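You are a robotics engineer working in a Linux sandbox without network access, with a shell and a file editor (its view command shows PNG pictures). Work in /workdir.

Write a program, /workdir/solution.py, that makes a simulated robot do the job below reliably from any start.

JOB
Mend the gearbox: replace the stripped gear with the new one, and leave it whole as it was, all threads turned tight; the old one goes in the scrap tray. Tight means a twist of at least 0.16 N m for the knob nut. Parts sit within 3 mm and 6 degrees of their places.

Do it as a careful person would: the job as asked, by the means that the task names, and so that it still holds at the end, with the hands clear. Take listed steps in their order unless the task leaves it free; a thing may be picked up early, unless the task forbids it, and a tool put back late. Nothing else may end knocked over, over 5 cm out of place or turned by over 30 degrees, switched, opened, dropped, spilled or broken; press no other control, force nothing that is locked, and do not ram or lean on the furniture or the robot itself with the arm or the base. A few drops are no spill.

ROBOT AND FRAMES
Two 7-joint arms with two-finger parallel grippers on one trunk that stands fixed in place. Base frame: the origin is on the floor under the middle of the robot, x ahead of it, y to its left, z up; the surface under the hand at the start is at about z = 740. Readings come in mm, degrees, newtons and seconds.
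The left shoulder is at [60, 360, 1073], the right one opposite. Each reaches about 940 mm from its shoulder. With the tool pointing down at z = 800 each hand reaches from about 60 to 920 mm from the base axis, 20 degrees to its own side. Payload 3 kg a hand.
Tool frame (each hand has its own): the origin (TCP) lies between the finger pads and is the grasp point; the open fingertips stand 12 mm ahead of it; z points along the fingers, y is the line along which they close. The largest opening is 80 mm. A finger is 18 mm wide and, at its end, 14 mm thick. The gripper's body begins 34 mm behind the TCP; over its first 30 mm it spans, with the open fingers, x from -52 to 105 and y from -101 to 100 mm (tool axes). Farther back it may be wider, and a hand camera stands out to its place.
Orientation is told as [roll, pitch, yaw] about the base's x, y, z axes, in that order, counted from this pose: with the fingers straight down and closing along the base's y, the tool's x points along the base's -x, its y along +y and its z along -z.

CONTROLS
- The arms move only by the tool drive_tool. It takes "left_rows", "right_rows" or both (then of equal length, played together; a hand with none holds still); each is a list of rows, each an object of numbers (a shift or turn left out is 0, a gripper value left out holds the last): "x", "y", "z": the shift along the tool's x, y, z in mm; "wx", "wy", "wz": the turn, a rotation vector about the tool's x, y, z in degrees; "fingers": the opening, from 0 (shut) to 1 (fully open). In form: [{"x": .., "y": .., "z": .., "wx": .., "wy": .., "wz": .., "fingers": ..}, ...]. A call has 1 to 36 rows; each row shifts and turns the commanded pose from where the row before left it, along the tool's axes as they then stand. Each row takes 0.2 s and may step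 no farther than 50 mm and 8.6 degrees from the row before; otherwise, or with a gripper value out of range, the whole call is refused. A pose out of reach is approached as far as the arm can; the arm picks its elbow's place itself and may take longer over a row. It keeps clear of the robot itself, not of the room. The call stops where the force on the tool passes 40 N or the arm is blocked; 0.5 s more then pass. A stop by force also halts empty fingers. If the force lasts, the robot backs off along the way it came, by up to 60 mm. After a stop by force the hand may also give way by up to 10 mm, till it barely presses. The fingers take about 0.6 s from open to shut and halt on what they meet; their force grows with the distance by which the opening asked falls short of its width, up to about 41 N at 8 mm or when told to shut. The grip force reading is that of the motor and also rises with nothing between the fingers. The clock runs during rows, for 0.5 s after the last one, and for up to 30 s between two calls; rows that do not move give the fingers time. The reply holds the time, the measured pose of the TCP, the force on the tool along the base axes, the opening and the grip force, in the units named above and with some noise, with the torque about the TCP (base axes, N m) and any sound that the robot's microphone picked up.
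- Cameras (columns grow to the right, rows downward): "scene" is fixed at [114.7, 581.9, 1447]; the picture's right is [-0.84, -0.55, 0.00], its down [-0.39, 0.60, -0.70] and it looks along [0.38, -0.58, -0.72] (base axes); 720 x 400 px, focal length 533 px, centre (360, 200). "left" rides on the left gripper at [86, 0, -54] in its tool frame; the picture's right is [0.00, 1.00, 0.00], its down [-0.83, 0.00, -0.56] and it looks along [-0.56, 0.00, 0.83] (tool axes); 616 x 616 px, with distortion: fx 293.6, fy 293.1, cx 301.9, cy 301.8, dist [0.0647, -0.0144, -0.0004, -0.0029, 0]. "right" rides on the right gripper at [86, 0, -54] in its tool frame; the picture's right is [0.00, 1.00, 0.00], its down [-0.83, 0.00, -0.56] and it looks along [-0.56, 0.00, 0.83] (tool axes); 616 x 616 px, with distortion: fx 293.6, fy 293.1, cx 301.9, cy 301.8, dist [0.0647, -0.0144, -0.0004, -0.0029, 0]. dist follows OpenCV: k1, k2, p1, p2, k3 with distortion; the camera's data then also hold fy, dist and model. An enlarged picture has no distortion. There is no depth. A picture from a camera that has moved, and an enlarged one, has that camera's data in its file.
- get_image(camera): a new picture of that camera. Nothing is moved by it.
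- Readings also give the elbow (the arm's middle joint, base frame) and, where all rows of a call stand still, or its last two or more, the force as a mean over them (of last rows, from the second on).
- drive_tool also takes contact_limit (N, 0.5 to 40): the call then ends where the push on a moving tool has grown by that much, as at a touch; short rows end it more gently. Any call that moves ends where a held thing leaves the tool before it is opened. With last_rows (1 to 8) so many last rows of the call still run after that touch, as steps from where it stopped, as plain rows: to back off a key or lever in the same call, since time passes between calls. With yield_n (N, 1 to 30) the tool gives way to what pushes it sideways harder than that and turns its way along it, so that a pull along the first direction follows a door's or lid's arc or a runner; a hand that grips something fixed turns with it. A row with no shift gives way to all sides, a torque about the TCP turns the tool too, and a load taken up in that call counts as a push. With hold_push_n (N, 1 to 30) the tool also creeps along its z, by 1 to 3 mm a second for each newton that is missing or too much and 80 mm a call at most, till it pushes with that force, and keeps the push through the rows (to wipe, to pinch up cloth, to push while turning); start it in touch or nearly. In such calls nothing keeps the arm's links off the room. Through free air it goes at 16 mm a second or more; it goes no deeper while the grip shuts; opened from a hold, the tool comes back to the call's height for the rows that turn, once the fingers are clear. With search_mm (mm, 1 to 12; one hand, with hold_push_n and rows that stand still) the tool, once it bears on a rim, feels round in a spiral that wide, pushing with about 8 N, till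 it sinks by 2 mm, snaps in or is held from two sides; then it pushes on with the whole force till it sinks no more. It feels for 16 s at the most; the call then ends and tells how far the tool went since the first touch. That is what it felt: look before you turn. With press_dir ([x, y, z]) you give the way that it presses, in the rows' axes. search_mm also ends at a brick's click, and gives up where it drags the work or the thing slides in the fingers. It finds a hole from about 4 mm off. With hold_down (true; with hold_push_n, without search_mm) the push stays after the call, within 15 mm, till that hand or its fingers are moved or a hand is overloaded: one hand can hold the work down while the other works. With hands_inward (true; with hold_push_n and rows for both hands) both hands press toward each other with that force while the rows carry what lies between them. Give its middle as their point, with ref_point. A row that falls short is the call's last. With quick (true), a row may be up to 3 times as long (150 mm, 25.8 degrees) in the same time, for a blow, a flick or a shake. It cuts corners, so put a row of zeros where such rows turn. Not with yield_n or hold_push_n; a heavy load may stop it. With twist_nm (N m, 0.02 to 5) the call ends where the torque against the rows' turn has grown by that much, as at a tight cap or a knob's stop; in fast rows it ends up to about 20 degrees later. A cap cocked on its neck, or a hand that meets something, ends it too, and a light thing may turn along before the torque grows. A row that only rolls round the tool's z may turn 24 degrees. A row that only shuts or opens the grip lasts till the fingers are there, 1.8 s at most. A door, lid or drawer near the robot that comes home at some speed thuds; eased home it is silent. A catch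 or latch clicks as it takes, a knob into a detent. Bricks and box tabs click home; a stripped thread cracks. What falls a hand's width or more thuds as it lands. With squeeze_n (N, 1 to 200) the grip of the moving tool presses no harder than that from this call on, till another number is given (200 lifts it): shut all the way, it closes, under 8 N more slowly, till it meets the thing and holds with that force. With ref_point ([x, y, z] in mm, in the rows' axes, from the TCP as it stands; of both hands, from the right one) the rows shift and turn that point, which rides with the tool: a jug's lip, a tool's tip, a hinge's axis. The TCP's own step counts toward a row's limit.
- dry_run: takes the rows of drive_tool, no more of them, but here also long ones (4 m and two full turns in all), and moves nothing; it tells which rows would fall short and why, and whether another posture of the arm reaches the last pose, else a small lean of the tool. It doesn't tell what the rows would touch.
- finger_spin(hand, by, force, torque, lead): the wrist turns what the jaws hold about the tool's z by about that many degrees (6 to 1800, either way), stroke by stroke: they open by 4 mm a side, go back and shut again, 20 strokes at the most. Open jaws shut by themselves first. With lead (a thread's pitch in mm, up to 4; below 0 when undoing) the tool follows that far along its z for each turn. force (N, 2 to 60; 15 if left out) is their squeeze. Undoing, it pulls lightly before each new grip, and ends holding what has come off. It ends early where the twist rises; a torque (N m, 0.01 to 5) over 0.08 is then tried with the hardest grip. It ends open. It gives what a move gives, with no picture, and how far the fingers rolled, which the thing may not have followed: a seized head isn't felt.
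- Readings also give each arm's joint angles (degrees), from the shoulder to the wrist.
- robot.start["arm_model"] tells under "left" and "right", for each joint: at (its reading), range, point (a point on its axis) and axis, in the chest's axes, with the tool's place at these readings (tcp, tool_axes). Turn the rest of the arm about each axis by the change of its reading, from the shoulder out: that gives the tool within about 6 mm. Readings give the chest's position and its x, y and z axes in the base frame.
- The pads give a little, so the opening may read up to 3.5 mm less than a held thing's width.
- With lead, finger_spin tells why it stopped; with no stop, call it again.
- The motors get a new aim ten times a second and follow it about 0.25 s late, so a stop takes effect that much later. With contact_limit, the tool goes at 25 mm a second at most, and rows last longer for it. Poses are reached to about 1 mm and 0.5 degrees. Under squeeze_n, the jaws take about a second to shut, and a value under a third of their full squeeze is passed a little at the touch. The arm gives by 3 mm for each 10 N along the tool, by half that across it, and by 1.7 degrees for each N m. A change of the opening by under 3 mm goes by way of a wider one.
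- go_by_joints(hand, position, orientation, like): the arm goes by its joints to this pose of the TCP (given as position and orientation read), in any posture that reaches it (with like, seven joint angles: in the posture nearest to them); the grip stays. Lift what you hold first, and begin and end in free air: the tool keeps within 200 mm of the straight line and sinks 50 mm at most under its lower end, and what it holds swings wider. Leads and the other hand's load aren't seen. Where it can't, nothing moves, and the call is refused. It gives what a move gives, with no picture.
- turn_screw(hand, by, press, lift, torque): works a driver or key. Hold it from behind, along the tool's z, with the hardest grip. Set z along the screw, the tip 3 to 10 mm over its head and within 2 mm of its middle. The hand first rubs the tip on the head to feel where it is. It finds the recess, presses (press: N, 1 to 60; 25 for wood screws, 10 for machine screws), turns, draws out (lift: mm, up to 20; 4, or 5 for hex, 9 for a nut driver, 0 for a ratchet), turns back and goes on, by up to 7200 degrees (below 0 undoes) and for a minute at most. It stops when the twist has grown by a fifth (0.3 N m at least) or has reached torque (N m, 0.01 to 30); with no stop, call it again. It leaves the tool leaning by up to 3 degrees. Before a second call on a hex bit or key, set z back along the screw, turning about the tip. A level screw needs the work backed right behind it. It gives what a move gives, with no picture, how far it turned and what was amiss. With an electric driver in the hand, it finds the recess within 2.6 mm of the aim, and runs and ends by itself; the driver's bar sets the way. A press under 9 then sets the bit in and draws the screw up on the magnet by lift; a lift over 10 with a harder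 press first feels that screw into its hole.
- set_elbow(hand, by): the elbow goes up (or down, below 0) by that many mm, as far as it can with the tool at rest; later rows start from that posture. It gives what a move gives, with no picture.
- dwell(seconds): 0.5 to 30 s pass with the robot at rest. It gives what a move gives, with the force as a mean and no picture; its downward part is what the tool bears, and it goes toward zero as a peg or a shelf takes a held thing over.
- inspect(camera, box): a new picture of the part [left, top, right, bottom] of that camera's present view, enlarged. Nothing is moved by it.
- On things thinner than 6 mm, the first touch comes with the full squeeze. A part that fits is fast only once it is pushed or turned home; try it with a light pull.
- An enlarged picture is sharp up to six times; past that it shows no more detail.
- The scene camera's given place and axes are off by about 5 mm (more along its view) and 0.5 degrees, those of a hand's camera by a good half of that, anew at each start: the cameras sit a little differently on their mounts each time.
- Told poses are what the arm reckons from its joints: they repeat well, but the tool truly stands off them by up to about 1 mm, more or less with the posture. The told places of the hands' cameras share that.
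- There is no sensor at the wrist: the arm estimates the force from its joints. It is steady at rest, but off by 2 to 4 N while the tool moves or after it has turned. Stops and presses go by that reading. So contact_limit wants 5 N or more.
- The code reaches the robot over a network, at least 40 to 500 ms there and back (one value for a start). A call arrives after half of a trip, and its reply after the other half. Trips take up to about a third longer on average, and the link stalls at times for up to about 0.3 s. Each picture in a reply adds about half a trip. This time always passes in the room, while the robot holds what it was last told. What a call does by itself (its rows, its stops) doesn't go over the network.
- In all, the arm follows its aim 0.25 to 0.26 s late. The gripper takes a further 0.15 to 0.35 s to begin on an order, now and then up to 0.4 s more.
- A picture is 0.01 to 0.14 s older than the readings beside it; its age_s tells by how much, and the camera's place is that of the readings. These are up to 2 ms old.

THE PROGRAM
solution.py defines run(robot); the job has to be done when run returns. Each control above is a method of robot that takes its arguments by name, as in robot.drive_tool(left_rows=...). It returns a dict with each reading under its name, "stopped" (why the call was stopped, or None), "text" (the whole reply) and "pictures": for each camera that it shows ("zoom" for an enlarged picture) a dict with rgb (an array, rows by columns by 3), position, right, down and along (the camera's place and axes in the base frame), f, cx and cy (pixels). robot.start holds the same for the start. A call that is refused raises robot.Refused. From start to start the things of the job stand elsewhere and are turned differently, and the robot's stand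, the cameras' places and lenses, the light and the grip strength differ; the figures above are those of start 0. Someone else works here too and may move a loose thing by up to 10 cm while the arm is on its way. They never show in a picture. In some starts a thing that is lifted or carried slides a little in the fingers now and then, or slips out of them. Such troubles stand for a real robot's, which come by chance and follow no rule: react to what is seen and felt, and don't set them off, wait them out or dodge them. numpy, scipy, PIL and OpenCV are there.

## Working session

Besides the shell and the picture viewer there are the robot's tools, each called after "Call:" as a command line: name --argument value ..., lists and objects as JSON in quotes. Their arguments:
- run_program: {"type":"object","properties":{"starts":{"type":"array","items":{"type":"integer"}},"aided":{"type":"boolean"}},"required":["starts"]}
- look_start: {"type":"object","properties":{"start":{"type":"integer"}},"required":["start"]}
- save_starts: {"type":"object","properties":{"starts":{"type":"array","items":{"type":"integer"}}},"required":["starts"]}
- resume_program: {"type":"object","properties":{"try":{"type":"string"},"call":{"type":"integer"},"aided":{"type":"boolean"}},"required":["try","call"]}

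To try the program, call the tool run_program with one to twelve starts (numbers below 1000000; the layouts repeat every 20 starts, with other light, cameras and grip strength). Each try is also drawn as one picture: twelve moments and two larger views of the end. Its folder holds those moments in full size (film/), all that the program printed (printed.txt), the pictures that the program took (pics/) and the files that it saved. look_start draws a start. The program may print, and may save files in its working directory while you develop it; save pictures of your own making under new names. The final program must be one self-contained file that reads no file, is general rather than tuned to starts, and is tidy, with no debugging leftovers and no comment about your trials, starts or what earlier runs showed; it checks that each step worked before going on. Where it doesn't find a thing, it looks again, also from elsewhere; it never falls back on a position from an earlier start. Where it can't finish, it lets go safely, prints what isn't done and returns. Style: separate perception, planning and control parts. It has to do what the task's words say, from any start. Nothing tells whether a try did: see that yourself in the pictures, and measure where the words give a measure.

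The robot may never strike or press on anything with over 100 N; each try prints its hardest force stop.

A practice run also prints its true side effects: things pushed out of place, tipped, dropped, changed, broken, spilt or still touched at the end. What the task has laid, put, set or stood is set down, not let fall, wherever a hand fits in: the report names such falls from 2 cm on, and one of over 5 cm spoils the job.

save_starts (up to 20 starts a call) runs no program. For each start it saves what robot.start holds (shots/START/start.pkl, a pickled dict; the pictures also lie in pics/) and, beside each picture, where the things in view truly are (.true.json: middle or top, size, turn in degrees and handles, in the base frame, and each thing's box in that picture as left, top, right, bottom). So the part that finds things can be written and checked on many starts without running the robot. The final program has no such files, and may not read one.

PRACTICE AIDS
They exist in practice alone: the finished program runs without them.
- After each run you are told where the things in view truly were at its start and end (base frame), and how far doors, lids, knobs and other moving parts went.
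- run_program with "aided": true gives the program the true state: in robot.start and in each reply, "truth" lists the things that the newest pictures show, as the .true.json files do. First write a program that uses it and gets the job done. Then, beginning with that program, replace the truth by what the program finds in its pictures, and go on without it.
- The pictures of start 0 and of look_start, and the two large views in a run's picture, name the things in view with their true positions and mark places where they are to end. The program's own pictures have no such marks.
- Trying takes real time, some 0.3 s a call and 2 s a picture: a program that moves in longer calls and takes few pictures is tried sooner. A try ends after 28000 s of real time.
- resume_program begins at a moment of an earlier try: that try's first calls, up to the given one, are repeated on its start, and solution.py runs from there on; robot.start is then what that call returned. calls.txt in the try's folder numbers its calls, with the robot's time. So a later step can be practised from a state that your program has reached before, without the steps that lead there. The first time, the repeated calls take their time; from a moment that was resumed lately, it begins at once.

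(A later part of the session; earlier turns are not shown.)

Call:
run_program --starts '[0,4,7,9,10,13,15,16,18,19]' --aided true

```text
start 0: the program ran to its end; ended at 817 s after 585 calls; force stops 0; side effects: none; picture: runs/014_start0/film.png
truly, at the start (base frame, mm): blue gear middle [463.0, 124.0, 789.0], turned -90.0 degrees; new gear middle [401.0, 326.0, 759.0], turned -96.0 degrees; orange gear middle [463.0, 64.0, 812.0], turned -90.0 degrees; gearbox cover middle [463.0, 100.0, 813.0], turned -90.0 degrees; knob nut middle [463.0, 180.0, 824.0], turned -90.0 degrees; knob nut middle [463.0, 20.0, 824.0], turned -90.0 degrees; stripped gear middle [463.0, 95.0, 799.0], turned -90.0 degrees; scrap tray top [478.0, -135.0, 754.0], turned -90.0 degrees; gearbox base middle [463.0, 100.0, 786.0], turned -90.0 degrees; scrap tray middle [478.0, -135.0, 763.0], turned -90.0 degrees; gearbox repair board middle [428.0, 100.0, 751.0], turned -90.0 degrees; gearbox leaflet middle [699.0, 63.0, 873.0], turned -89.0 degrees; controller leaflet middle [932.0, -205.0, 873.0], turned -90.0 degrees; cup leaflet middle [932.0, 410.0, 873.0], turned -90.0 degrees
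truly, at the end (base frame, mm): blue gear middle [463.0, 123.0, 789.0], turned -93.0 degrees; new gear middle [463.0, 94.0, 799.0], turned -99.0 degrees; orange gear middle [463.0, 63.0, 812.0], turned -93.0 degrees; gearbox cover middle [464.0, 98.0, 813.0], turned -90.0 degrees; knob nut middle [464.0, 179.0, 824.0], turned -14.0 degrees; knob nut middle [463.0, 19.0, 824.0], turned -17.0 degrees; stripped gear middle [478.0, -136.0, 763.0], turned -90.0 degrees; scrap tray top [478.0, -136.0, 754.0], turned -90.0 degrees; gearbox base middle [463.0, 99.0, 786.0], turned -90.0 degrees; gearbox repair board middle [428.0, 99.0, 751.0], turned -90.0 degrees; gearbox leaflet middle [699.0, 63.0, 873.0], turned -89.0 degrees; scrap tray middle [478.0, -136.0, 763.0], turned -90.0 degrees; black patch lead middle [548.0, -643.0, 743.0]; black patch plug middle [649.0, -598.0, 746.0], turned -90.0 degrees
[85] knob nut: it slipped out of the fingers; trying again
[343] knob nut: it slipped out of the fingers; trying again
[435] knob nut: tight at 0.32 N m
[455] knob nut: it slipped out of the fingers; trying again
[573] knob nut: tight at 0.29 N m
[583] The gearbox is mended, and the stripped gear lies in the scrap tray.

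start 4: the program ran to its end; ended at 440 s after 249 calls; force stops 1, the hardest at 40 N; side effects: none; picture: runs/014_start4/film.png
truly, at the start (base frame, mm): blue gear middle [463.0, 174.0, 789.0], turned -90.0 degrees; new gear middle [469.0, 359.0, 759.0], turned 168.0 degrees; orange gear middle [463.0, 114.0, 812.0], turned -90.0 degrees; gearbox cover middle [463.0, 150.0, 813.0], turned -90.0 degrees; knob nut middle [463.0, 230.0, 824.0], turned -90.0 degrees; knob nut middle [463.0, 70.0, 824.0], turned -90.0 degrees; stripped gear middle [463.0, 145.0, 799.0], turned -90.0 degrees; scrap tray top [478.0, -85.0, 754.0], turned -90.0 degrees; scrap tray middle [478.0, -85.0, 763.0], turned -90.0 degrees; gearbox base middle [463.0, 150.0, 786.0], turned -90.0 degrees; gearbox repair board middle [428.0, 150.0, 751.0], turned -90.0 degrees; gearbox leaflet middle [705.0, 76.0, 873.0], turned -94.0 degrees
truly, at the end (base frame, mm): blue gear middle [463.0, 174.0, 789.0], turned -90.0 degrees; new gear middle [469.0, 359.0, 759.0], turned 168.0 degrees; orange gear middle [463.0, 114.0, 812.0], turned -89.0 degrees; gearbox cover middle [463.0, 150.0, 813.0], turned -90.0 degrees; knob nut middle [523.0, 300.0, 758.0], turned -157.0 degrees; knob nut middle [590.0, 44.0, 750.0], turned -57.0 degrees; stripped gear middle [463.0, 145.0, 799.0], turned -89.0 degrees; scrap tray top [478.0, -85.0, 754.0], turned -90.0 degrees; gearbox leaflet middle [705.0, 76.0, 873.0], turned -94.0 degrees; gearbox base middle [463.0, 150.0, 786.0], turned -90.0 degrees; scrap tray middle [478.0, -85.0, 763.0], turned -90.0 degrees; gearbox repair board middle [428.0, 150.0, 751.0], turned -90.0 degrees; black patch lead middle [549.0,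 -593.0, 743.0]; black patch plug middle [649.0, -548.0, 746.0], turned -90.0 degrees; black patch plug middle [649.0, -638.0, 746.0], turned -90.0 degrees; controller leaflet middle [932.0, -155.0, 873.0], turned -90.0 degrees
[83] knob nut: it slipped out of the fingers; trying again
[152] knob nut: it is no longer on its stud; trying again
[247] Stopped: the knob nut could not be taken. Not done: take off the second knob nut; take off the cover; take out the orange gear; lay the stripped gear in the scrap tray; fit the new gear; put the orange gear back; put the cover back; screw the first knob nut tight; screw the second knob nut tight; check the finished work.

start 7: the program ran to its end; ended at 850 s after 561 calls; force stops 0; side effects: none; picture: runs/014_start7/film.png
truly, at the start (base frame, mm): blue gear middle [463.0, 224.0, 789.0], turned -90.0 degrees; new gear middle [448.0, 329.0, 759.0], turned -81.0 degrees; orange gear middle [463.0, 164.0, 812.0], turned -90.0 degrees; gearbox cover middle [463.0, 200.0, 813.0], turned -90.0 degrees; knob nut middle [463.0, 280.0, 824.0], turned -90.0 degrees; knob nut middle [463.0, 120.0, 824.0], turned -90.0 degrees; stripped gear middle [463.0, 195.0, 799.0], turned -90.0 degrees; scrap tray top [478.0, -35.0, 754.0], turned -90.0 degrees; scrap tray middle [478.0, -35.0, 763.0], turned -90.0 degrees; gearbox base middle [463.0, 200.0, 786.0], turned -90.0 degrees; gearbox repair board middle [428.0, 200.0, 751.0], turned -90.0 degrees; gearbox leaflet middle [703.0, 114.0, 873.0], turned -91.0 degrees
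truly, at the end (base frame, mm): blue gear middle [464.0, 224.0, 789.0], turned -91.0 degrees; new gear middle [464.0, 195.0, 799.0], turned -80.0 degrees; orange gear middle [463.0, 164.0, 812.0], turned -90.0 degrees; gearbox cover middle [464.0, 201.0, 813.0], turned -90.0 degrees; knob nut middle [464.0, 280.0, 824.0], turned -30.0 degrees; knob nut middle [464.0, 120.0, 824.0], turned 23.0 degrees; stripped gear middle [478.0, -35.0, 763.0], turned -84.0 degrees; scrap tray top [478.0, -35.0, 754.0], turned -90.0 degrees; gearbox base middle [464.0, 200.0, 786.0], turned -90.0 degrees; gearbox repair board middle [428.0, 200.0, 751.0], turned -90.0 degrees; gearbox leaflet middle [703.0, 114.0, 873.0], turned -91.0 degrees; scrap tray middle [478.0, -35.0, 763.0], turned -90.0 degrees; black patch lead middle [549.0, -543.0, 743.0]; black patch plug middle [649.0, -498.0, 746.0], turned -90.0 degrees; red patch lead middle [549.0, -688.0, 743.0]; black patch plug middle [649.0, -588.0, 746.0], turned -90.0 degrees
[85] knob nut: it slipped out of the fingers; trying again
[155] knob nut: it slipped out of the fingers; trying again
[211] orange gear: it slipped out of the fingers; trying again
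[310] orange gear: it slipped out of the fingers; trying again
[388] knob nut: it slipped out of the fingers; trying again
[463] knob nut: tight at 0.46 N m
[478] knob nut: it slipped out of the fingers; trying again
[549] knob nut: tight at 0.53 N m
[559] The gearbox is mended, and the stripped gear lies in the scrap tray.

start 9: the program ran to its end; ended at 808 s after 550 calls; force stops 0; side effects: none; picture: runs/014_start9/film.png
truly, at the start (base frame, mm): blue gear middle [463.0, 124.0, 789.0], turned -90.0 degrees; new gear middle [445.0, 229.0, 759.0], turned 95.0 degrees; orange gear middle [463.0, 64.0, 812.0], turned -90.0 degrees; gearbox cover middle [463.0, 100.0, 813.0], turned -90.0 degrees; knob nut middle [463.0, 180.0, 824.0], turned -90.0 degrees; knob nut middle [463.0, 20.0, 824.0], turned -90.0 degrees; stripped gear middle [463.0, 95.0, 799.0], turned -90.0 degrees; scrap tray top [478.0, -135.0, 754.0], turned -90.0 degrees; gearbox leaflet middle [706.0, 175.0, 873.0], turned -91.0 degrees; scrap tray middle [478.0, -135.0, 763.0], turned -90.0 degrees; gearbox base middle [463.0, 100.0, 786.0], turned -90.0 degrees; cup leaflet middle [932.0, 410.0, 873.0], turned -90.0 degrees; gearbox repair board middle [428.0, 100.0, 751.0], turned -90.0 degrees
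truly, at the end (base frame, mm): blue gear middle [463.0, 125.0, 789.0], turned -90.0 degrees; new gear middle [463.0, 96.0, 799.0], turned 97.0 degrees; orange gear middle [463.0, 65.0, 812.0], turned -90.0 degrees; gearbox cover middle [463.0, 102.0, 813.0], turned -90.0 degrees; knob nut middle [463.0, 181.0, 824.0], turned -57.0 degrees; knob nut middle [463.0, 21.0, 824.0], turned 105.0 degrees; stripped gear middle [478.0, -135.0, 763.0], turned -91.0 degrees; scrap tray top [478.0, -134.0, 754.0], turned -90.0 degrees; gearbox base middle [463.0, 101.0, 786.0], turned -90.0 degrees; gearbox repair board middle [428.0, 101.0, 751.0], turned -90.0 degrees; gearbox leaflet middle [706.0, 175.0, 873.0], turned -91.0 degrees; scrap tray middle [478.0, -134.0, 763.0], turned -90.0 degrees; black patch lead middle [549.0, -643.0, 743.0]; black patch plug middle [649.0, -598.0, 746.0], turned -90.0 degrees
[135] knob nut: it slipped out of the fingers; trying again
[305] orange gear: it slipped out of the fingers; trying again
[392] knob nut: it slipped out of the fingers; trying again
[462] knob nut: tight at 0.37 N m
[538] knob nut: tight at 0.61 N m
[548] The gearbox is mended, and the stripped gear lies in the scrap tray.

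start 10: the program ran to its end; ended at 332 s after 195 calls; force stops 0; side effects: none; picture: runs/014_start10/film.png
truly, at the start (base frame, mm): blue gear middle [513.0, 224.0, 789.0], turned -90.0 degrees; new gear middle [532.0, 453.0, 759.0], turned 45.0 degrees; orange gear middle [513.0, 164.0, 812.0], turned -90.0 degrees; gearbox cover middle [513.0, 200.0, 813.0], turned -90.0 degrees; knob nut middle [513.0, 280.0, 824.0], turned -90.0 degrees; knob nut middle [513.0, 120.0, 824.0], turned -90.0 degrees; stripped gear middle [513.0, 195.0, 799.0], turned -90.0 degrees; scrap tray top [566.0, 41.0, 754.0], turned -1.0 degrees; scrap tray middle [566.0, 41.0, 763.0], turned -1.0 degrees; gearbox base middle [513.0, 200.0, 786.0], turned -90.0 degrees; gearbox repair board middle [478.0, 200.0, 751.0], turned -90.0 degrees; gearbox leaflet middle [759.0, 246.0, 873.0], turned -93.0 degrees
truly, at the end (base frame, mm): blue gear middle [514.0, 223.0, 789.0], turned -90.0 degrees; new gear middle [532.0, 452.0, 759.0], turned 45.0 degrees; orange gear middle [514.0, 163.0, 812.0], turned -90.0 degrees; gearbox cover middle [449.0, 203.0, 752.0], turned -90.0 degrees; knob nut middle [513.0, 365.0, 758.0], turned -146.0 degrees; knob nut middle [513.0, -70.0, 758.0], turned -113.0 degrees; stripped gear middle [514.0, 194.0, 799.0], turned -90.0 degrees; scrap tray top [566.0, 40.0, 754.0], turned -1.0 degrees; gearbox base middle [514.0, 199.0, 786.0], turned -90.0 degrees; gearbox repair board middle [478.0, 200.0, 751.0], turned -90.0 degrees; black patch lead middle [598.0, -543.0, 743.0]; scrap tray middle [566.0, 40.0, 763.0], turned -1.0 degrees; gearbox leaflet middle [759.0, 246.0, 873.0], turned -93.0 degrees; red patch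 lead middle [598.0, -688.0, 743.0]; black patch plug middle [699.0, -498.0, 746.0], turned -90.0 degrees
[84] knob nut: it slipped out of the fingers; trying again
[154] knob nut: it slipped out of the fingers; trying again
[187] cover: it slipped out of the fingers; trying again
[193] Stopped: the hand has no room to take the cover. Not done: take off the cover; take out the orange gear; lay the stripped gear in the scrap tray; fit the new gear; put the orange gear back; put the cover back; screw the first knob nut tight; screw the second knob nut tight; check the finished work.

start 13: the program ran to its end; ended at 431 s after 317 calls; force stops 2, the hardest at 40 N; side effects: none; picture: runs/014_start13/film.png
truly, at the start (base frame, mm): blue gear middle [513.0, 124.0, 789.0], turned -90.0 degrees; new gear middle [516.0, 350.0, 759.0], turned 123.0 degrees; orange gear middle [513.0, 64.0, 812.0], turned -90.0 degrees; gearbox cover middle [513.0, 100.0, 813.0], turned -90.0 degrees; knob nut middle [513.0, 180.0, 824.0], turned -90.0 degrees; knob nut middle [513.0, 20.0, 824.0], turned -90.0 degrees; stripped gear middle [513.0, 95.0, 799.0], turned -90.0 degrees; scrap tray top [528.0, -135.0, 754.0], turned -90.0 degrees; scrap tray middle [528.0, -135.0, 763.0], turned -90.0 degrees; gearbox leaflet middle [759.0, 68.0, 873.0], turned -90.0 degrees; gearbox base middle [513.0, 100.0, 786.0], turned -90.0 degrees; gearbox repair board middle [478.0, 100.0, 751.0], turned -90.0 degrees; cup leaflet middle [982.0, 410.0, 873.0], turned -90.0 degrees; controller leaflet middle [982.0, -205.0, 873.0], turned -90.0 degrees
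truly, at the end (base frame, mm): blue gear middle [513.0, 125.0, 789.0], turned -90.0 degrees; new gear middle [516.0, 350.0, 759.0], turned 124.0 degrees; orange gear middle [439.0, 53.0, 762.0], turned 124.0 degrees; gearbox cover middle [393.0, 108.0, 764.0], turned -90.0 degrees; knob nut middle [513.0, 265.0, 758.0], turned -60.0 degrees; knob nut middle [438.0, -34.0, 758.0], turned -25.0 degrees; stripped gear middle [513.0, 96.0, 799.0], turned -91.0 degrees; scrap tray top [528.0, -135.0, 754.0], turned -90.0 degrees; gearbox base middle [513.0, 100.0, 786.0], turned -90.0 degrees; gearbox repair board middle [478.0, 100.0, 751.0], turned -90.0 degrees; scrap tray middle [528.0, -135.0, 763.0], turned -90.0 degrees; gearbox leaflet middle [759.0, 68.0, 873.0], turned -90.0 degrees; black patch lead middle [599.0, -643.0, 743.0]
[139] knob nut: it slipped out of the fingers; trying again
[171] knob nut: it slipped out of the fingers; trying again
[244] orange gear: it slipped out of the fingers; trying again
[315] Stopped: the orange gear could not be taken. Not done: take out the orange gear; lay the stripped gear in the scrap tray; fit the new gear; put the orange gear back; put the cover back; screw the first knob nut tight; screw the second knob nut tight; check the finished work.

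start 15: the program ran to its end; ended at 194 s after 131 calls; force stops 0; side effects: none; picture: runs/014_start15/film.png
truly, at the start (base frame, mm): blue gear middle [563.0, 174.0, 789.0], turned -90.0 degrees; new gear middle [499.0, 350.0, 759.0], turned -153.0 degrees; orange gear middle [563.0, 114.0, 812.0], turned -90.0 degrees; gearbox cover middle [563.0, 150.0, 813.0], turned -90.0 degrees; knob nut middle [563.0, 230.0, 824.0], turned -90.0 degrees; knob nut middle [563.0, 70.0, 824.0], turned -90.0 degrees; stripped gear middle [563.0, 145.0, 799.0], turned -90.0 degrees; scrap tray top [578.0, -85.0, 754.0], turned -90.0 degrees; gearbox base middle [563.0, 150.0, 786.0], turned -90.0 degrees; gearbox repair board middle [528.0, 150.0, 751.0], turned -90.0 degrees; scrap tray middle [578.0, -85.0, 763.0], turned -90.0 degrees; gearbox leaflet middle [813.0, 136.0, 873.0], turned -90.0 degrees
truly, at the end (base frame, mm): blue gear middle [563.0, 174.0, 789.0], turned -90.0 degrees; new gear middle [499.0, 350.0, 759.0], turned -153.0 degrees; orange gear middle [563.0, 114.0, 812.0], turned -90.0 degrees; gearbox cover middle [563.0, 150.0, 813.0], turned -90.0 degrees; knob nut middle [560.0, 230.0, 830.0], turned -34.0 degrees; knob nut middle [563.0, 70.0, 824.0], turned -90.0 degrees; stripped gear middle [563.0, 145.0, 799.0], turned -89.0 degrees; scrap tray top [578.0, -85.0, 754.0], turned -90.0 degrees; gearbox base middle [563.0, 150.0, 786.0], turned -90.0 degrees; gearbox repair board middle [528.0, 150.0, 751.0], turned -90.0 degrees; gearbox leaflet middle [813.0, 136.0, 873.0], turned -90.0 degrees; scrap tray middle [578.0, -85.0, 763.0], turned -90.0 degrees; black patch lead middle [649.0, -593.0, 743.0]
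[110] knob nut: it is no longer on its stud; trying again
[114] knob nut: it is no longer on its stud; trying again
[117] knob nut: it is no longer on its stud; trying again
[120] knob nut: it is no longer on its stud; trying again
[123] knob nut: it is no longer on its stud; trying again
[126] knob nut: it is no longer on its stud; trying again
[129] knob nut: it is no longer on its stud; trying again
[129] Stopped: the knob nut could not be handled. Not done: take off the first knob nut; take off the second knob nut; take off the cover; take out the orange gear; lay the stripped gear in the scrap tray; fit the new gear; put the orange gear back; put the cover back; screw the first knob nut tight; screw the second knob nut tight; check the finished work.

start 16: the program ran to its end; ended at 855 s after 544 calls; force stops 0; side effects: none; picture: runs/014_start16/film.png
truly, at the start (base frame, mm): blue gear middle [513.0, 24.0, 789.0], turned -90.0 degrees; new gear middle [550.0, 216.0, 759.0], turned -108.0 degrees; orange gear middle [513.0, -36.0, 812.0], turned -90.0 degrees; gearbox cover middle [513.0, 0.0, 813.0], turned -90.0 degrees; knob nut middle [513.0, 80.0, 824.0], turned -90.0 degrees; knob nut middle [513.0, -80.0, 824.0], turned -90.0 degrees; stripped gear middle [513.0, -5.0, 799.0], turned -90.0 degrees; scrap tray top [528.0, -235.0, 754.0], turned -90.0 degrees; gearbox leaflet middle [744.0, 116.0, 873.0], turned -89.0 degrees; scrap tray middle [528.0, -235.0, 763.0], turned -90.0 degrees; gearbox base middle [513.0, 0.0, 786.0], turned -90.0 degrees; gearbox repair board middle [478.0, 0.0, 751.0], turned -90.0 degrees; cup leaflet middle [982.0, 310.0, 873.0], turned -90.0 degrees
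truly, at the end (base frame, mm): blue gear middle [513.0, 23.0, 789.0], turned -90.0 degrees; new gear middle [513.0, -6.0, 799.0], turned -110.0 degrees; orange gear middle [513.0, -37.0, 812.0], turned -100.0 degrees; gearbox cover middle [512.0, -1.0, 813.0], turned -90.0 degrees; knob nut middle [513.0, 79.0, 824.0], turned -102.0 degrees; knob nut middle [512.0, -81.0, 824.0], turned -109.0 degrees; stripped gear middle [528.0, -236.0, 763.0], turned -89.0 degrees; scrap tray top [528.0, -236.0, 754.0], turned -90.0 degrees; gearbox base middle [513.0, -1.0, 786.0], turned -90.0 degrees; gearbox repair board middle [478.0, -1.0, 751.0], turned -90.0 degrees; gearbox leaflet middle [744.0, 116.0, 873.0], turned -89.0 degrees; scrap tray middle [528.0, -236.0, 763.0], turned -90.0 degrees
[154] cover: it slipped out of the fingers; trying again
[206] orange gear: it slipped out of the fingers; trying again
[265] new gear: it slipped out of the fingers; trying again
[438] knob nut: tight at 0.40 N m
[454] knob nut: it slipped out of the fingers; trying again
[532] knob nut: tight at 0.59 N m
[542] The gearbox is mended, and the stripped gear lies in the scrap tray.

start 18: the program ran to its end; ended at 460 s after 193 calls; force stops 0; side effects: none; picture: runs/014_start18/film.png
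truly, at the start (base frame, mm): blue gear middle [513.0, 74.0, 789.0], turned -90.0 degrees; new gear middle [414.0, 206.0, 759.0], turned -153.0 degrees; orange gear middle [513.0, 14.0, 812.0], turned -90.0 degrees; gearbox cover middle [513.0, 50.0, 813.0], turned -90.0 degrees; knob nut middle [513.0, 130.0, 824.0], turned -90.0 degrees; knob nut middle [513.0, -30.0, 824.0], turned -90.0 degrees; stripped gear middle [513.0, 45.0, 799.0], turned -90.0 degrees; scrap tray top [530.0, -128.0, 754.0], turned 101.0 degrees; scrap tray middle [530.0, -128.0, 763.0], turned 101.0 degrees; gearbox leaflet middle [756.0, 15.0, 873.0], turned -92.0 degrees; gearbox base middle [513.0, 50.0, 786.0], turned -90.0 degrees; gearbox repair board middle [478.0, 50.0, 751.0], turned -90.0 degrees
truly, at the end (base frame, mm): blue gear middle [513.0, 74.0, 789.0], turned -90.0 degrees; new gear middle [414.0, 206.0, 759.0], turned -153.0 degrees; orange gear middle [513.0, 14.0, 812.0], turned -91.0 degrees; gearbox cover middle [513.0, 51.0, 813.0], turned -90.0 degrees; knob nut middle [514.0, 215.0, 758.0], turned -68.0 degrees; knob nut middle [467.0, -60.0, 758.0], turned -7.0 degrees; stripped gear middle [513.0, 45.0, 799.0], turned -90.0 degrees; scrap tray top [531.0, -129.0, 754.0], turned 101.0 degrees; gearbox base middle [513.0, 50.0, 786.0], turned -90.0 degrees; scrap tray middle [531.0, -129.0, 763.0], turned 101.0 degrees; gearbox repair board middle [478.0, 50.0, 751.0], turned -90.0 degrees; gearbox leaflet middle [756.0, 15.0, 873.0], turned -92.0 degrees; black patch lead middle [598.0, -693.0, 743.0]
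[136] knob nut: it slipped out of the fingers; trying again
[191] Stopped: the knob nut could not be taken. Not done: take off the second knob nut; take off the cover; take out the orange gear; lay the stripped gear in the scrap tray; fit the new gear; put the orange gear back; put the cover back; screw the first knob nut tight; screw the second knob nut tight; check the finished work.

start 19: the program ran to its end; ended at 864 s after 587 calls; force stops 0; side effects: none; picture: runs/014_start19/film.png
truly, at the start (base frame, mm): blue gear middle [513.0, 74.0, 789.0], turned -90.0 degrees; new gear middle [576.0, 226.0, 759.0], turned 60.0 degrees; orange gear middle [513.0, 14.0, 812.0], turned -90.0 degrees; gearbox cover middle [513.0, 50.0, 813.0], turned -90.0 degrees; knob nut middle [513.0, 130.0, 824.0], turned -90.0 degrees; knob nut middle [513.0, -30.0, 824.0], turned -90.0 degrees; stripped gear middle [513.0, 45.0, 799.0], turned -90.0 degrees; scrap tray top [528.0, -185.0, 754.0], turned -90.0 degrees; scrap tray middle [528.0, -185.0, 763.0], turned -90.0 degrees; gearbox leaflet middle [757.0, 118.0, 873.0], turned -89.0 degrees; gearbox base middle [513.0, 50.0, 786.0], turned -90.0 degrees; gearbox repair board middle [478.0, 50.0, 751.0], turned -90.0 degrees; controller leaflet middle [982.0, -255.0, 873.0], turned -90.0 degrees
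truly, at the end (base frame, mm): blue gear middle [513.0, 73.0, 789.0], turned -90.0 degrees; new gear middle [513.0, 44.0, 799.0], turned 71.0 degrees; orange gear middle [513.0, 13.0, 812.0], turned -88.0 degrees; gearbox cover middle [513.0, 48.0, 813.0], turned -90.0 degrees; knob nut middle [514.0, 129.0, 824.0], turned -26.0 degrees; knob nut middle [513.0, -31.0, 824.0], turned -33.0 degrees; stripped gear middle [529.0, -185.0, 763.0], turned -89.0 degrees; scrap tray top [528.0, -186.0, 754.0], turned -90.0 degrees; scrap tray middle [528.0, -186.0, 763.0], turned -90.0 degrees; gearbox base middle [513.0, 49.0, 786.0], turned -90.0 degrees; gearbox repair board middle [478.0, 49.0, 751.0], turned -90.0 degrees; gearbox leaflet middle [757.0, 118.0, 873.0], turned -89.0 degrees; black patch lead middle [598.0, -693.0, 743.0]
[139] knob nut: it slipped out of the fingers; trying again
[234] new gear: it slipped out of the fingers; trying again
[250] new gear: it slipped out of the fingers; trying again
[516] knob nut: tight at 0.54 N m
[578] knob nut: tight at 0.45 N m
[584] Stopped: the left hand did not get to [528.0, -199.0, 879.0]. Not done: check the finished work.
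```

```bash
cd /workdir; ls; ls runs | tail -20; wc -l src/*.py; cat build.sh; cat lg.sh
```

```text
build.sh
dev
f.sh
lg.sh
mont.py
pics
pk.py
runs
shots
solution.py
src
start0
summ.py
012_start12
012_start13
012_start14
012_start17
012_start2
012_start3
012_start6
012_start8
012_start9
013_start0
014_start0
014_start10
014_start13
014_start15
014_start16
014_start18
014_start19
014_start4
014_start7
014_start9
   30 src/00_head.py
  220 src/10_geometry.py
  151 src/20_kit.py
  204 src/30_fit.py
  255 src/40_eye.py
  273 src/50_plan.py
  103 src/60_arm.py
  513 src/70_job.py
 1749 total
#!/bin/sh
# build.sh [extra files]: concatenates src (and extras) into solution.py
cd /workdir; cat src/*.py "$@" > solution.py; python -c "
import os,time;os.chdir('/tmp');t=time.time();exec(open('/workdir/solution.py').read());print('ok',round(time.time()-t,1))"; wc -l solution.py
#!/bin/sh
# lg.sh run from to [grep]
awk -v a=$2 -v b=$3 '{if($1+0>0)n=$1+0} n>=a&&n<=b' /workdir/runs/$1/log.txt | grep -E "${4:-.}" | sed -e 's/examine<//' -e 's/in_hand<see_load/hand/' -e 's/  */ /g' -e "s/('true', /T/" -e 's/\.0\([],)]\)/\1/g' -e 's/, /,/g' -e 's/ cpu0\.[0-9]//' -e 's/ t[0-9.]*\/[0-9]*//' -e 's/ j7 [-0-9.]*//' -e 's/stopped in row/row/' -e 's/(left hand)//' | cut -c1-${W:-175}
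```

```bash
cd /workdir; cat src/00_head.py src/10_geometry.py src/20_kit.py
```

```text
"""Mend the gearbox: change the stripped gear for the new one and close it again.

The left arm does the work. It finds the things with its hand camera, takes off the knob
nuts, the cover and the orange gear, lays the stripped gear in the scrap tray, fits the new
gear and builds the rest up again.

The file runs from the bottom layer up: geometry, the kit's shapes, perception, planning,
control, and the job's steps.
"""

from copy import copy
from dataclasses import dataclass

import cv2
import numpy as np
from numpy.linalg import inv, norm
from scipy import ndimage
from scipy.optimize import least_squares
from scipy.spatial import cKDTree
from scipy.spatial.transform import Rotation


class Trouble(Exception):
    """A step did not work, and the job cannot go on."""


class Mishap(Exception):
    """A part has slipped or is not where it should be; its step can be tried again."""


# ======================================================================================
# Geometry: poses are 4 x 4 matrices, lengths in mm, angles in degrees
# ======================================================================================

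UP = np.array([0.0, 0.0, 1.0])
EASY_YAW = -90.0              # the hand's yaw in the middle of the wrist's range


def unit(vector):
    return vector / (norm(vector) + 1e-12)


def pose(position=(0, 0, 0), rotation=None):
    result = np.eye(4)
    result[:3, 3] = position
    if rotation is not None:
        result[:3, :3] = rotation
    return result


def turn(x=0.0, y=0.0, z=0.0):
    """The rotation matrix of a rotation vector."""
    return Rotation.from_rotvec([x, y, z], degrees=True).as_matrix()


def swing(start, end):
    """The least rotation that turns one direction into another."""
    hinge = np.cross(start, end)
    return turn(*unit(hinge) * np.degrees(np.arctan2(norm(hinge), start @ end)))


def turn_between(start, end):
    """The rotation vector that leads from one pose to another, in the first one's axes."""
    return Rotation.from_matrix(start[:3, :3].T @ end[:3, :3]).as_rotvec(degrees=True)


def level_pose(position, yaw=0.0):
    return pose(position, turn(z=yaw))


def hand_pose(position, yaw, lean=0.0):
    """The fingers point down; a positive lean raises the camera's side of the hand."""
    return pose(position, turn(z=yaw) @ turn(y=lean) @ np.diag([-1.0, 1.0, -1.0]))


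def shifted(frame, shift):
    return pose(frame[:3, 3] + shift, frame[:3, :3])


def at_height(frame, height):
    return shifted(frame, UP * (height - frame[2, 3]))


def turned(frame, rotation, pivot=None):
    """The pose after a rotation, given in base axes, about a pivot (by default its origin)."""
    pivot = frame[:3, 3] if pivot is None else pivot
    return pose(pivot + rotation @ (frame[:3, 3] - pivot), rotation @ frame[:3, :3])


def apply(frame, points):
    return np.asarray(points, float) @ frame[:3, :3].T + frame[:3, 3]


def wrap(angle, period=360.0):
    return (angle + period / 2) % period - period / 2


def yaw_of(frame):
    return np.degrees(np.arctan2(frame[1, 0], frame[0, 0]))


def hand_yaw(frame):
    """The hand's yaw, counted so that the wrist never has to pass its stop."""
    return EASY_YAW + wrap(np.degrees(np.arctan2(-frame[0, 1], frame[1, 1])) - EASY_YAW)


def tilt_of(frame):
    return np.degrees(np.arccos(np.clip(frame[2, 2], -1, 1)))


def unspun(frame):
    """The pose with the same origin and z axis that is not turned about that axis."""
    return pose(frame[:3, 3], swing(UP, frame[:3, 2]))


def distance(a, b):
    return norm(a[:3, 3] - b[:3, 3])


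def flat_distance(a, b):
    return norm(a[:2, 3] - b[:2, 3])


def poses_between(start, end, step, twist):
    """Hand poses on a straight way to end, no farther apart than step (mm) and twist (degrees)."""
    yaws = hand_yaw(start), hand_yaw(end)
    first, last = turned(start, turn(z=-yaws[0])), turned(end, turn(z=-yaws[1]))
    lean = turn_between(first, last)
    count = int(max(distance(start, end) / step, (abs(yaws[1] - yaws[0]) + norm(lean)) / twist)) + 1
    return [pose(start[:3, 3] + share * (end[:3, 3] - start[:3, 3]),
                 turn(z=yaws[0] + share * (yaws[1] - yaws[0])) @ first[:3, :3] @ turn(*share * lean))
            for share in np.arange(1, count + 1) / count]


def grid(*axes):
    return np.stack(np.meshgrid(*axes, indexing="ij"), -1).reshape(-1, len(axes))


def span(reach, step):
    count = int(round(reach / step))
    return np.arange(-count, count + 1) * step


def circle(radius, x=0.0, corners=48):
    angles = np.linspace(0, 2 * np.pi, corners, endpoint=False)
    return np.stack([x + radius * np.cos(angles), radius * np.sin(angles)], -1)


def toothed(teeth, tip, root, tip_share, foot_share):
    """A toothed outline; the shares are a tooth's widths as parts of the pitch."""
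    steps = np.array([-foot_share, -tip_share, tip_share, foot_share]) / 2
    angles = (np.arange(teeth)[:, None] + steps).ravel() * 2 * np.pi / teeth
    radii = np.tile([root, tip, tip, root], teeth)
    return np.stack([radii * np.cos(angles), radii * np.sin(angles)], -1)


def rounded_box(length, width, radius, x=0.0):
    arcs = []
    for quarter, (sx, sy) in enumerate([(1, 1), (-1, 1), (-1, -1), (1, -1)]):
        angles = (quarter + np.linspace(0, 1, 6)) * np.pi / 2
        middle = [x + sx * (length / 2 - radius), sy * (width / 2 - radius)]
        arcs.append(middle + radius * np.stack([np.cos(angles), np.sin(angles)], -1))
    return np.vstack(arcs)


class Shape:
    """A rigid part as a stack of prisms, (bottom, top, outline, holes...) each, the widest first.

    Its rims, and the flanks of its smooth barrels (bottom, top, radius), are sampled as the
    edges that a picture of it should show, and its skin as the points to keep clear of.
    """

    def __init__(self, prisms, spacing, barrels=()):
        self.height = max(prism[1] for prism in prisms)
        self.middle = UP * np.mean(prisms[0][:2])
        self.thickness = prisms[0][1] - prisms[0][0]
        self.half = np.abs(np.vstack([prism[2] for prism in prisms])).max(0)
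        self.radius = self.half.max()
        self.cell = spacing / 6
        self.slices = []
        rims = []
        for bottom, top, outline, *holes in prisms:
            self.slices.append((bottom, top, self._footprint(outline, holes)))
            for loop in [outline] + [hole[::-1] for hole in holes]:
                rims += [self._rim(loop, bottom, -1, spacing), self._rim(loop, top, 1, spacing)]
        points, tangents, outward = (np.vstack(column) for column in zip(*rims))
        probes = points + 2 * self.cell * outward
        sideways = points + 2 * self.cell * outward * [1, 1, -1]
        lengthways = points + 2 * self.cell * outward * [-1, -1, 1]
        real = ~self.contains(probes) & (self.contains(sideways) == self.contains(lengthways))
        self.points, self.tangents, self.probes = points[real], tangents[real], probes[real]
        self.flanks = np.vstack([np.empty((0, 2))] + [grid([-radius, radius], np.arange(bottom + 0.5, top, spacing))
                                                      for bottom, top, radius in barrels])
        tops = grid(span(self.half[0], 4), span(self.half[1], 4), [prism[1] for prism in prisms])
        self.faces = tops[self.contains(tops)]
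        self.skin = np.vstack([self.points[::int(np.ceil(2 / spacing))], self.faces])

    def _cells(self, xy):
        return np.round((xy + self.half + 1) / self.cell).astype(np.int32)

    def _footprint(self, outline, holes):
        columns, rows = self._cells(self.half + 1) + 1
        mask = np.zeros((rows, columns), np.uint8)
        cv2.fillPoly(mask, [self._cells(outline)], 1)
        for hole in holes:
            cv2.fillPoly(mask, [self._cells(hole)], 0)
        return mask.astype(bool)

    @staticmethod
    def _rim(loop, z, facing, spacing):
        sides = np.roll(loop, -1, 0) - loop
        lengths = norm(sides, axis=1)
        starts = np.cumsum(lengths) - lengths
        count = max(int(lengths.sum() / spacing), 32)
        marks = (np.arange(count) + 0.5) * lengths.sum() / count
        side = np.searchsorted(starts, marks) - 1
        along = sides[side] / lengths[side, None]
        xy = loop[side] + along * (marks - starts[side])[:, None]
        ones = np.ones(count)
        return (np.column_stack([xy, z * ones]), np.column_stack([along, 0 * ones]),
                np.column_stack([along[:, 1], -along[:, 0], facing * ones]))

    def edges(self, eye):
        """Points on the edges, the edges' directions there, and points just outside of them."""
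        plane = np.array([unit(np.cross(UP, eye)), UP])
        beside = self.flanks + np.sign(self.flanks) * [3 * self.cell, 0]
        return (np.vstack([self.points, self.flanks @ plane]),
                np.vstack([self.tangents, np.tile(UP, (len(self.flanks), 1))]),
                np.vstack([self.probes, beside @ plane]))

    def contains(self, points):
        cells = self._cells(np.clip(points[..., :2], -self.half - 1, self.half + 1))
        inside = np.zeros(points.shape[:-1], bool)
        for bottom, top, mask in self.slices:
            inside |= (mask[cells[..., 1], cells[..., 0]]
                       & (points[..., 2] >= bottom) & (points[..., 2] <= top))
        return inside

    def shades(self, points):
        """Which points lie under or over the part."""
        return np.any([self.contains(points * [1, 1, 0] + top * UP) for _, top, _ in self.slices], 0)

    def hides(self, points, eye):
        """Which of the points (own frame) the part hides from an eye."""
        rays = eye - points
        rays /= norm(rays, axis=1, keepdims=True)
        steps = np.geomspace(2 * self.cell, 70, 48)
        return self.contains(points[:, None] + rays[:, None] * steps[:, None]).any(1)


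# ======================================================================================
# The kit and the hand: shapes, colours, and how the parts go together
# ======================================================================================

@dataclass(frozen=True)
class Colour:
    hue: float
    spread: float
    saturation: tuple
    darkest: float

    def covers(self, hsv):
        hue, saturation, value = np.moveaxis(hsv, -1, 0)
        tinted = (np.abs(wrap(hue - self.hue)) <= self.spread) | (saturation < 0.15)
        return (tinted & (saturation >= self.saturation[0]) & (saturation <= self.saturation[1])
                & (value >= self.darkest))


RED = Colour(357, 14, (0.55, 1.0), 0.10)
ORANGE = Colour(21, 10, (0.65, 1.0), 0.15)
TAN = Colour(47, 9, (0.30, 0.70), 0.20)
YELLOW = Colour(50, 10, (0.50, 1.0), 0.15)
GREEN = Colour(125, 45, (0.30, 1.0), 0.08)
BLUE = Colour(228, 15, (0.65, 1.0), 0.10)
WHITE = Colour(45, 90, (0.0, 0.30), 0.45)
GREY = Colour(0, 180, (0.0, 0.30), 0.0)
BOARD_BLUE = Colour(208, 25, (0.18, 0.60), 0.22)
BOARD_RGB = np.array([105.0, 135.0, 160.0])     # pictures are balanced so that the board has this


@dataclass(frozen=True, eq=False)
class Kind:
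    """What a sort of thing looks like, and where the fingers hold it."""

    shape: Shape
    colour: Colour
    detail: float                 # the size of its finest features
    teeth: int = 0                # of a round thing's outline
    has_pinion: bool = False
    good_score: float = 0.5       # a fit of its edges is believed from this score on
    grip_width: float = 0.0
    grip_heights: tuple = ()      # of the fingertips over its foot, the best first
    blank: Shape = None           # its shape without the fine features


def wheel(teeth):
    """The outline of a gear of module 1."""
    return toothed(teeth, teeth / 2 + 1, teeth / 2 - 0.9, 0.25, 0.65)


def blank(*barrels):
    """A round part before its teeth are cut."""
    return Shape([(bottom, top, circle(radius), BORE) for bottom, top, radius in barrels], 2.0, barrels)


def pin(collar, radius, length, chamfer):
    """A shaft or stud with a chamfered tip; its origin is on the collar that a part rests on."""
    return Shape([(-60, 0, circle(collar)), (0, length - chamfer, circle(radius)), (0, length, circle(radius - 1))],
                 0.35, [(0, length - chamfer, radius)])


BORE = circle(2.75)
GEAR_SHAPE = Shape([(0, 8, wheel(44), BORE), (8, 19, wheel(14), BORE)], 0.5)
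GEAR_BLANK = blank((0, 8, 22.3), (8, 19, 7.3))
COVER_PLATE = [(0, 5, rounded_box(184, 36, 6), circle(3.4, -80), circle(3.4, 80), circle(7, 36),
                rounded_box(27, 19, 4, -48.5), rounded_box(36, 19, 4, 2))]

NEW_GEAR = Kind(GEAR_SHAPE, WHITE, 0.6, teeth=44, has_pinion=True,
                grip_width=14, grip_heights=(9.6, 12), blank=GEAR_BLANK)
OLD_GEAR = Kind(GEAR_SHAPE, TAN, 0.6, teeth=44, has_pinion=True, good_score=0.33,
                grip_width=14, grip_heights=(9.6, 12), blank=GEAR_BLANK)
ORANGE_GEAR = Kind(Shape([(0, 8, wheel(48), BORE), (8, 24, circle(6.05), BORE)], 0.5, [(8, 24, 6.05)]),
                   ORANGE, 0.6, teeth=48,
                   grip_width=12, grip_heights=(10, 15), blank=blank((0, 8, 24.3), (8, 24, 6.05)))
NUT = Kind(Shape([(3.95, 16, toothed(12, 13, 11.8, 0.22, 0.63), circle(3.15)), (0, 3.95, circle(6), circle(3.15))], 0.4),
           GREEN, 0.6, teeth=12,
           grip_width=24.5, grip_heights=(2.3, 7), blank=blank((3.95, 16, 12.6), (0, 3.95, 6)))
COVER = Kind(Shape(COVER_PLATE, 1.0), RED, 1.2,
             grip_width=35, grip_heights=(-4, 1.2), blank=Shape(COVER_PLATE, 4.0))
BLUE_GEAR = Kind(Shape([(0, 8, circle(21)), (8, 20, circle(8))], 1.0), BLUE, 1.0)
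TRAY = Kind(Shape([(0, 4, rounded_box(130, 100, 8)),
                   (4, 26, rounded_box(130, 100, 8), rounded_box(124, 94, 6))], 2.0), YELLOW, 1.5,
            good_score=0.35)
RAILS = Kind(Shape([(0, 12, rounded_box(8, 48, 0.5, x)) for x in (-55, 55)], 1.0), WHITE, 1.2,
             good_score=0.62)
HOUSING = Kind(Shape([(0, 12, rounded_box(200, 72, 1)), (0, 26, rounded_box(184, 58, 2)),
                      (26, 42, circle(8, -50)), (26, 60, circle(2.5, 5)), (26, 66.4, circle(2.5, 36)),
                      *[(26, top, circle(radius, x)) for x in (-80, 80) for top, radius in ((61, 7), (73, 3))]],
                     2.0), GREY, 2.0)


@dataclass(frozen=True, eq=False)
class Seat:
    """A part's place in the gearbox, whose x axis runs along it from the middle of its foot."""

    pin: Shape
    places: tuple                 # of the pins that the part slides over, along x
    height: float

    def pose(self, gearbox):
        return gearbox @ pose((np.mean(self.places), 0, self.height))


MIDDLE_SEAT = Seat(pin(4.55, 2.5, 20, 1), (5,), 40)
ORANGE_SEAT = Seat(pin(4.55, 2.5, 16.4, 1), (36,), 50)
COVER_SEAT = Seat(pin(7, 3, 11.7, 1.4), (-80, 80), 61)
NUT_SEATS = [Seat(pin(3, 3, 6.7, 1.4), (x,), 66) for x in (-80, 80)]
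BLUE_GEAR_PLACE = pose((-24, 0, 30))

THREAD_PITCH = 1.0
THREAD_LENGTH = 6.0
TRAY_FLOOR = 4.0
BOARD_THICKNESS = 10.0
TABLE_HEIGHT = 740.0          # roughly, as the job's description gives it
LEAFLET_LEAN = 0.34           # how far it leans back for each mm of height
LEAFLET_HEIGHT = 270.0


@dataclass(eq=False)
class Thing:
    name: str
    kind: Kind
    seat: Seat = None
    pose: np.ndarray = None       # where it was last seen or left
    astray: bool = False          # it may not be there any more


FINGER_REACH = 13.5           # the fingertips touch what lies this far beyond the TCP
FULL_OPENING = 80.0
PALM_BOX = np.array([[-24.0, -101, -100], [24, 101, -35]])
BODY_BOXES = np.array([       # lowest and highest corner in tool axes
    [[-17, -101, -100], [17, 101, -34]],        # palm
    [[-21, -75, -100], [21, 75, -34]],
    [[-28, -60, -100], [30, 60, -41]],          # the palm's waist
    [[-52, -32, -100], [-20, 32, -45]],         # motor housing
    [[-40, -46, -100], [-20, 46, -45]],
    [[30, -27, -100], [62, 27, -62]],           # camera bracket
    [[62, -27, -100], [112, 27, -48]],          # camera
    [[-55, -55, -260], [55, 55, -100]],         # wrist
], float)


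def finger_boxes(opening):
    """Boxes round the fingers, which flare outward."""
    boxes = []
    for half_width, inner, outer, back, front in ((9.5, 0, 14.5, -12, FINGER_REACH), (10.5, 3, 28, -36, -10)):
        box = np.array([[-half_width, opening / 2 + inner, back], [half_width, opening / 2 + outer, front]])
        boxes += [box, np.sort(box * [1, -1, 1], axis=0)]
    return boxes
```

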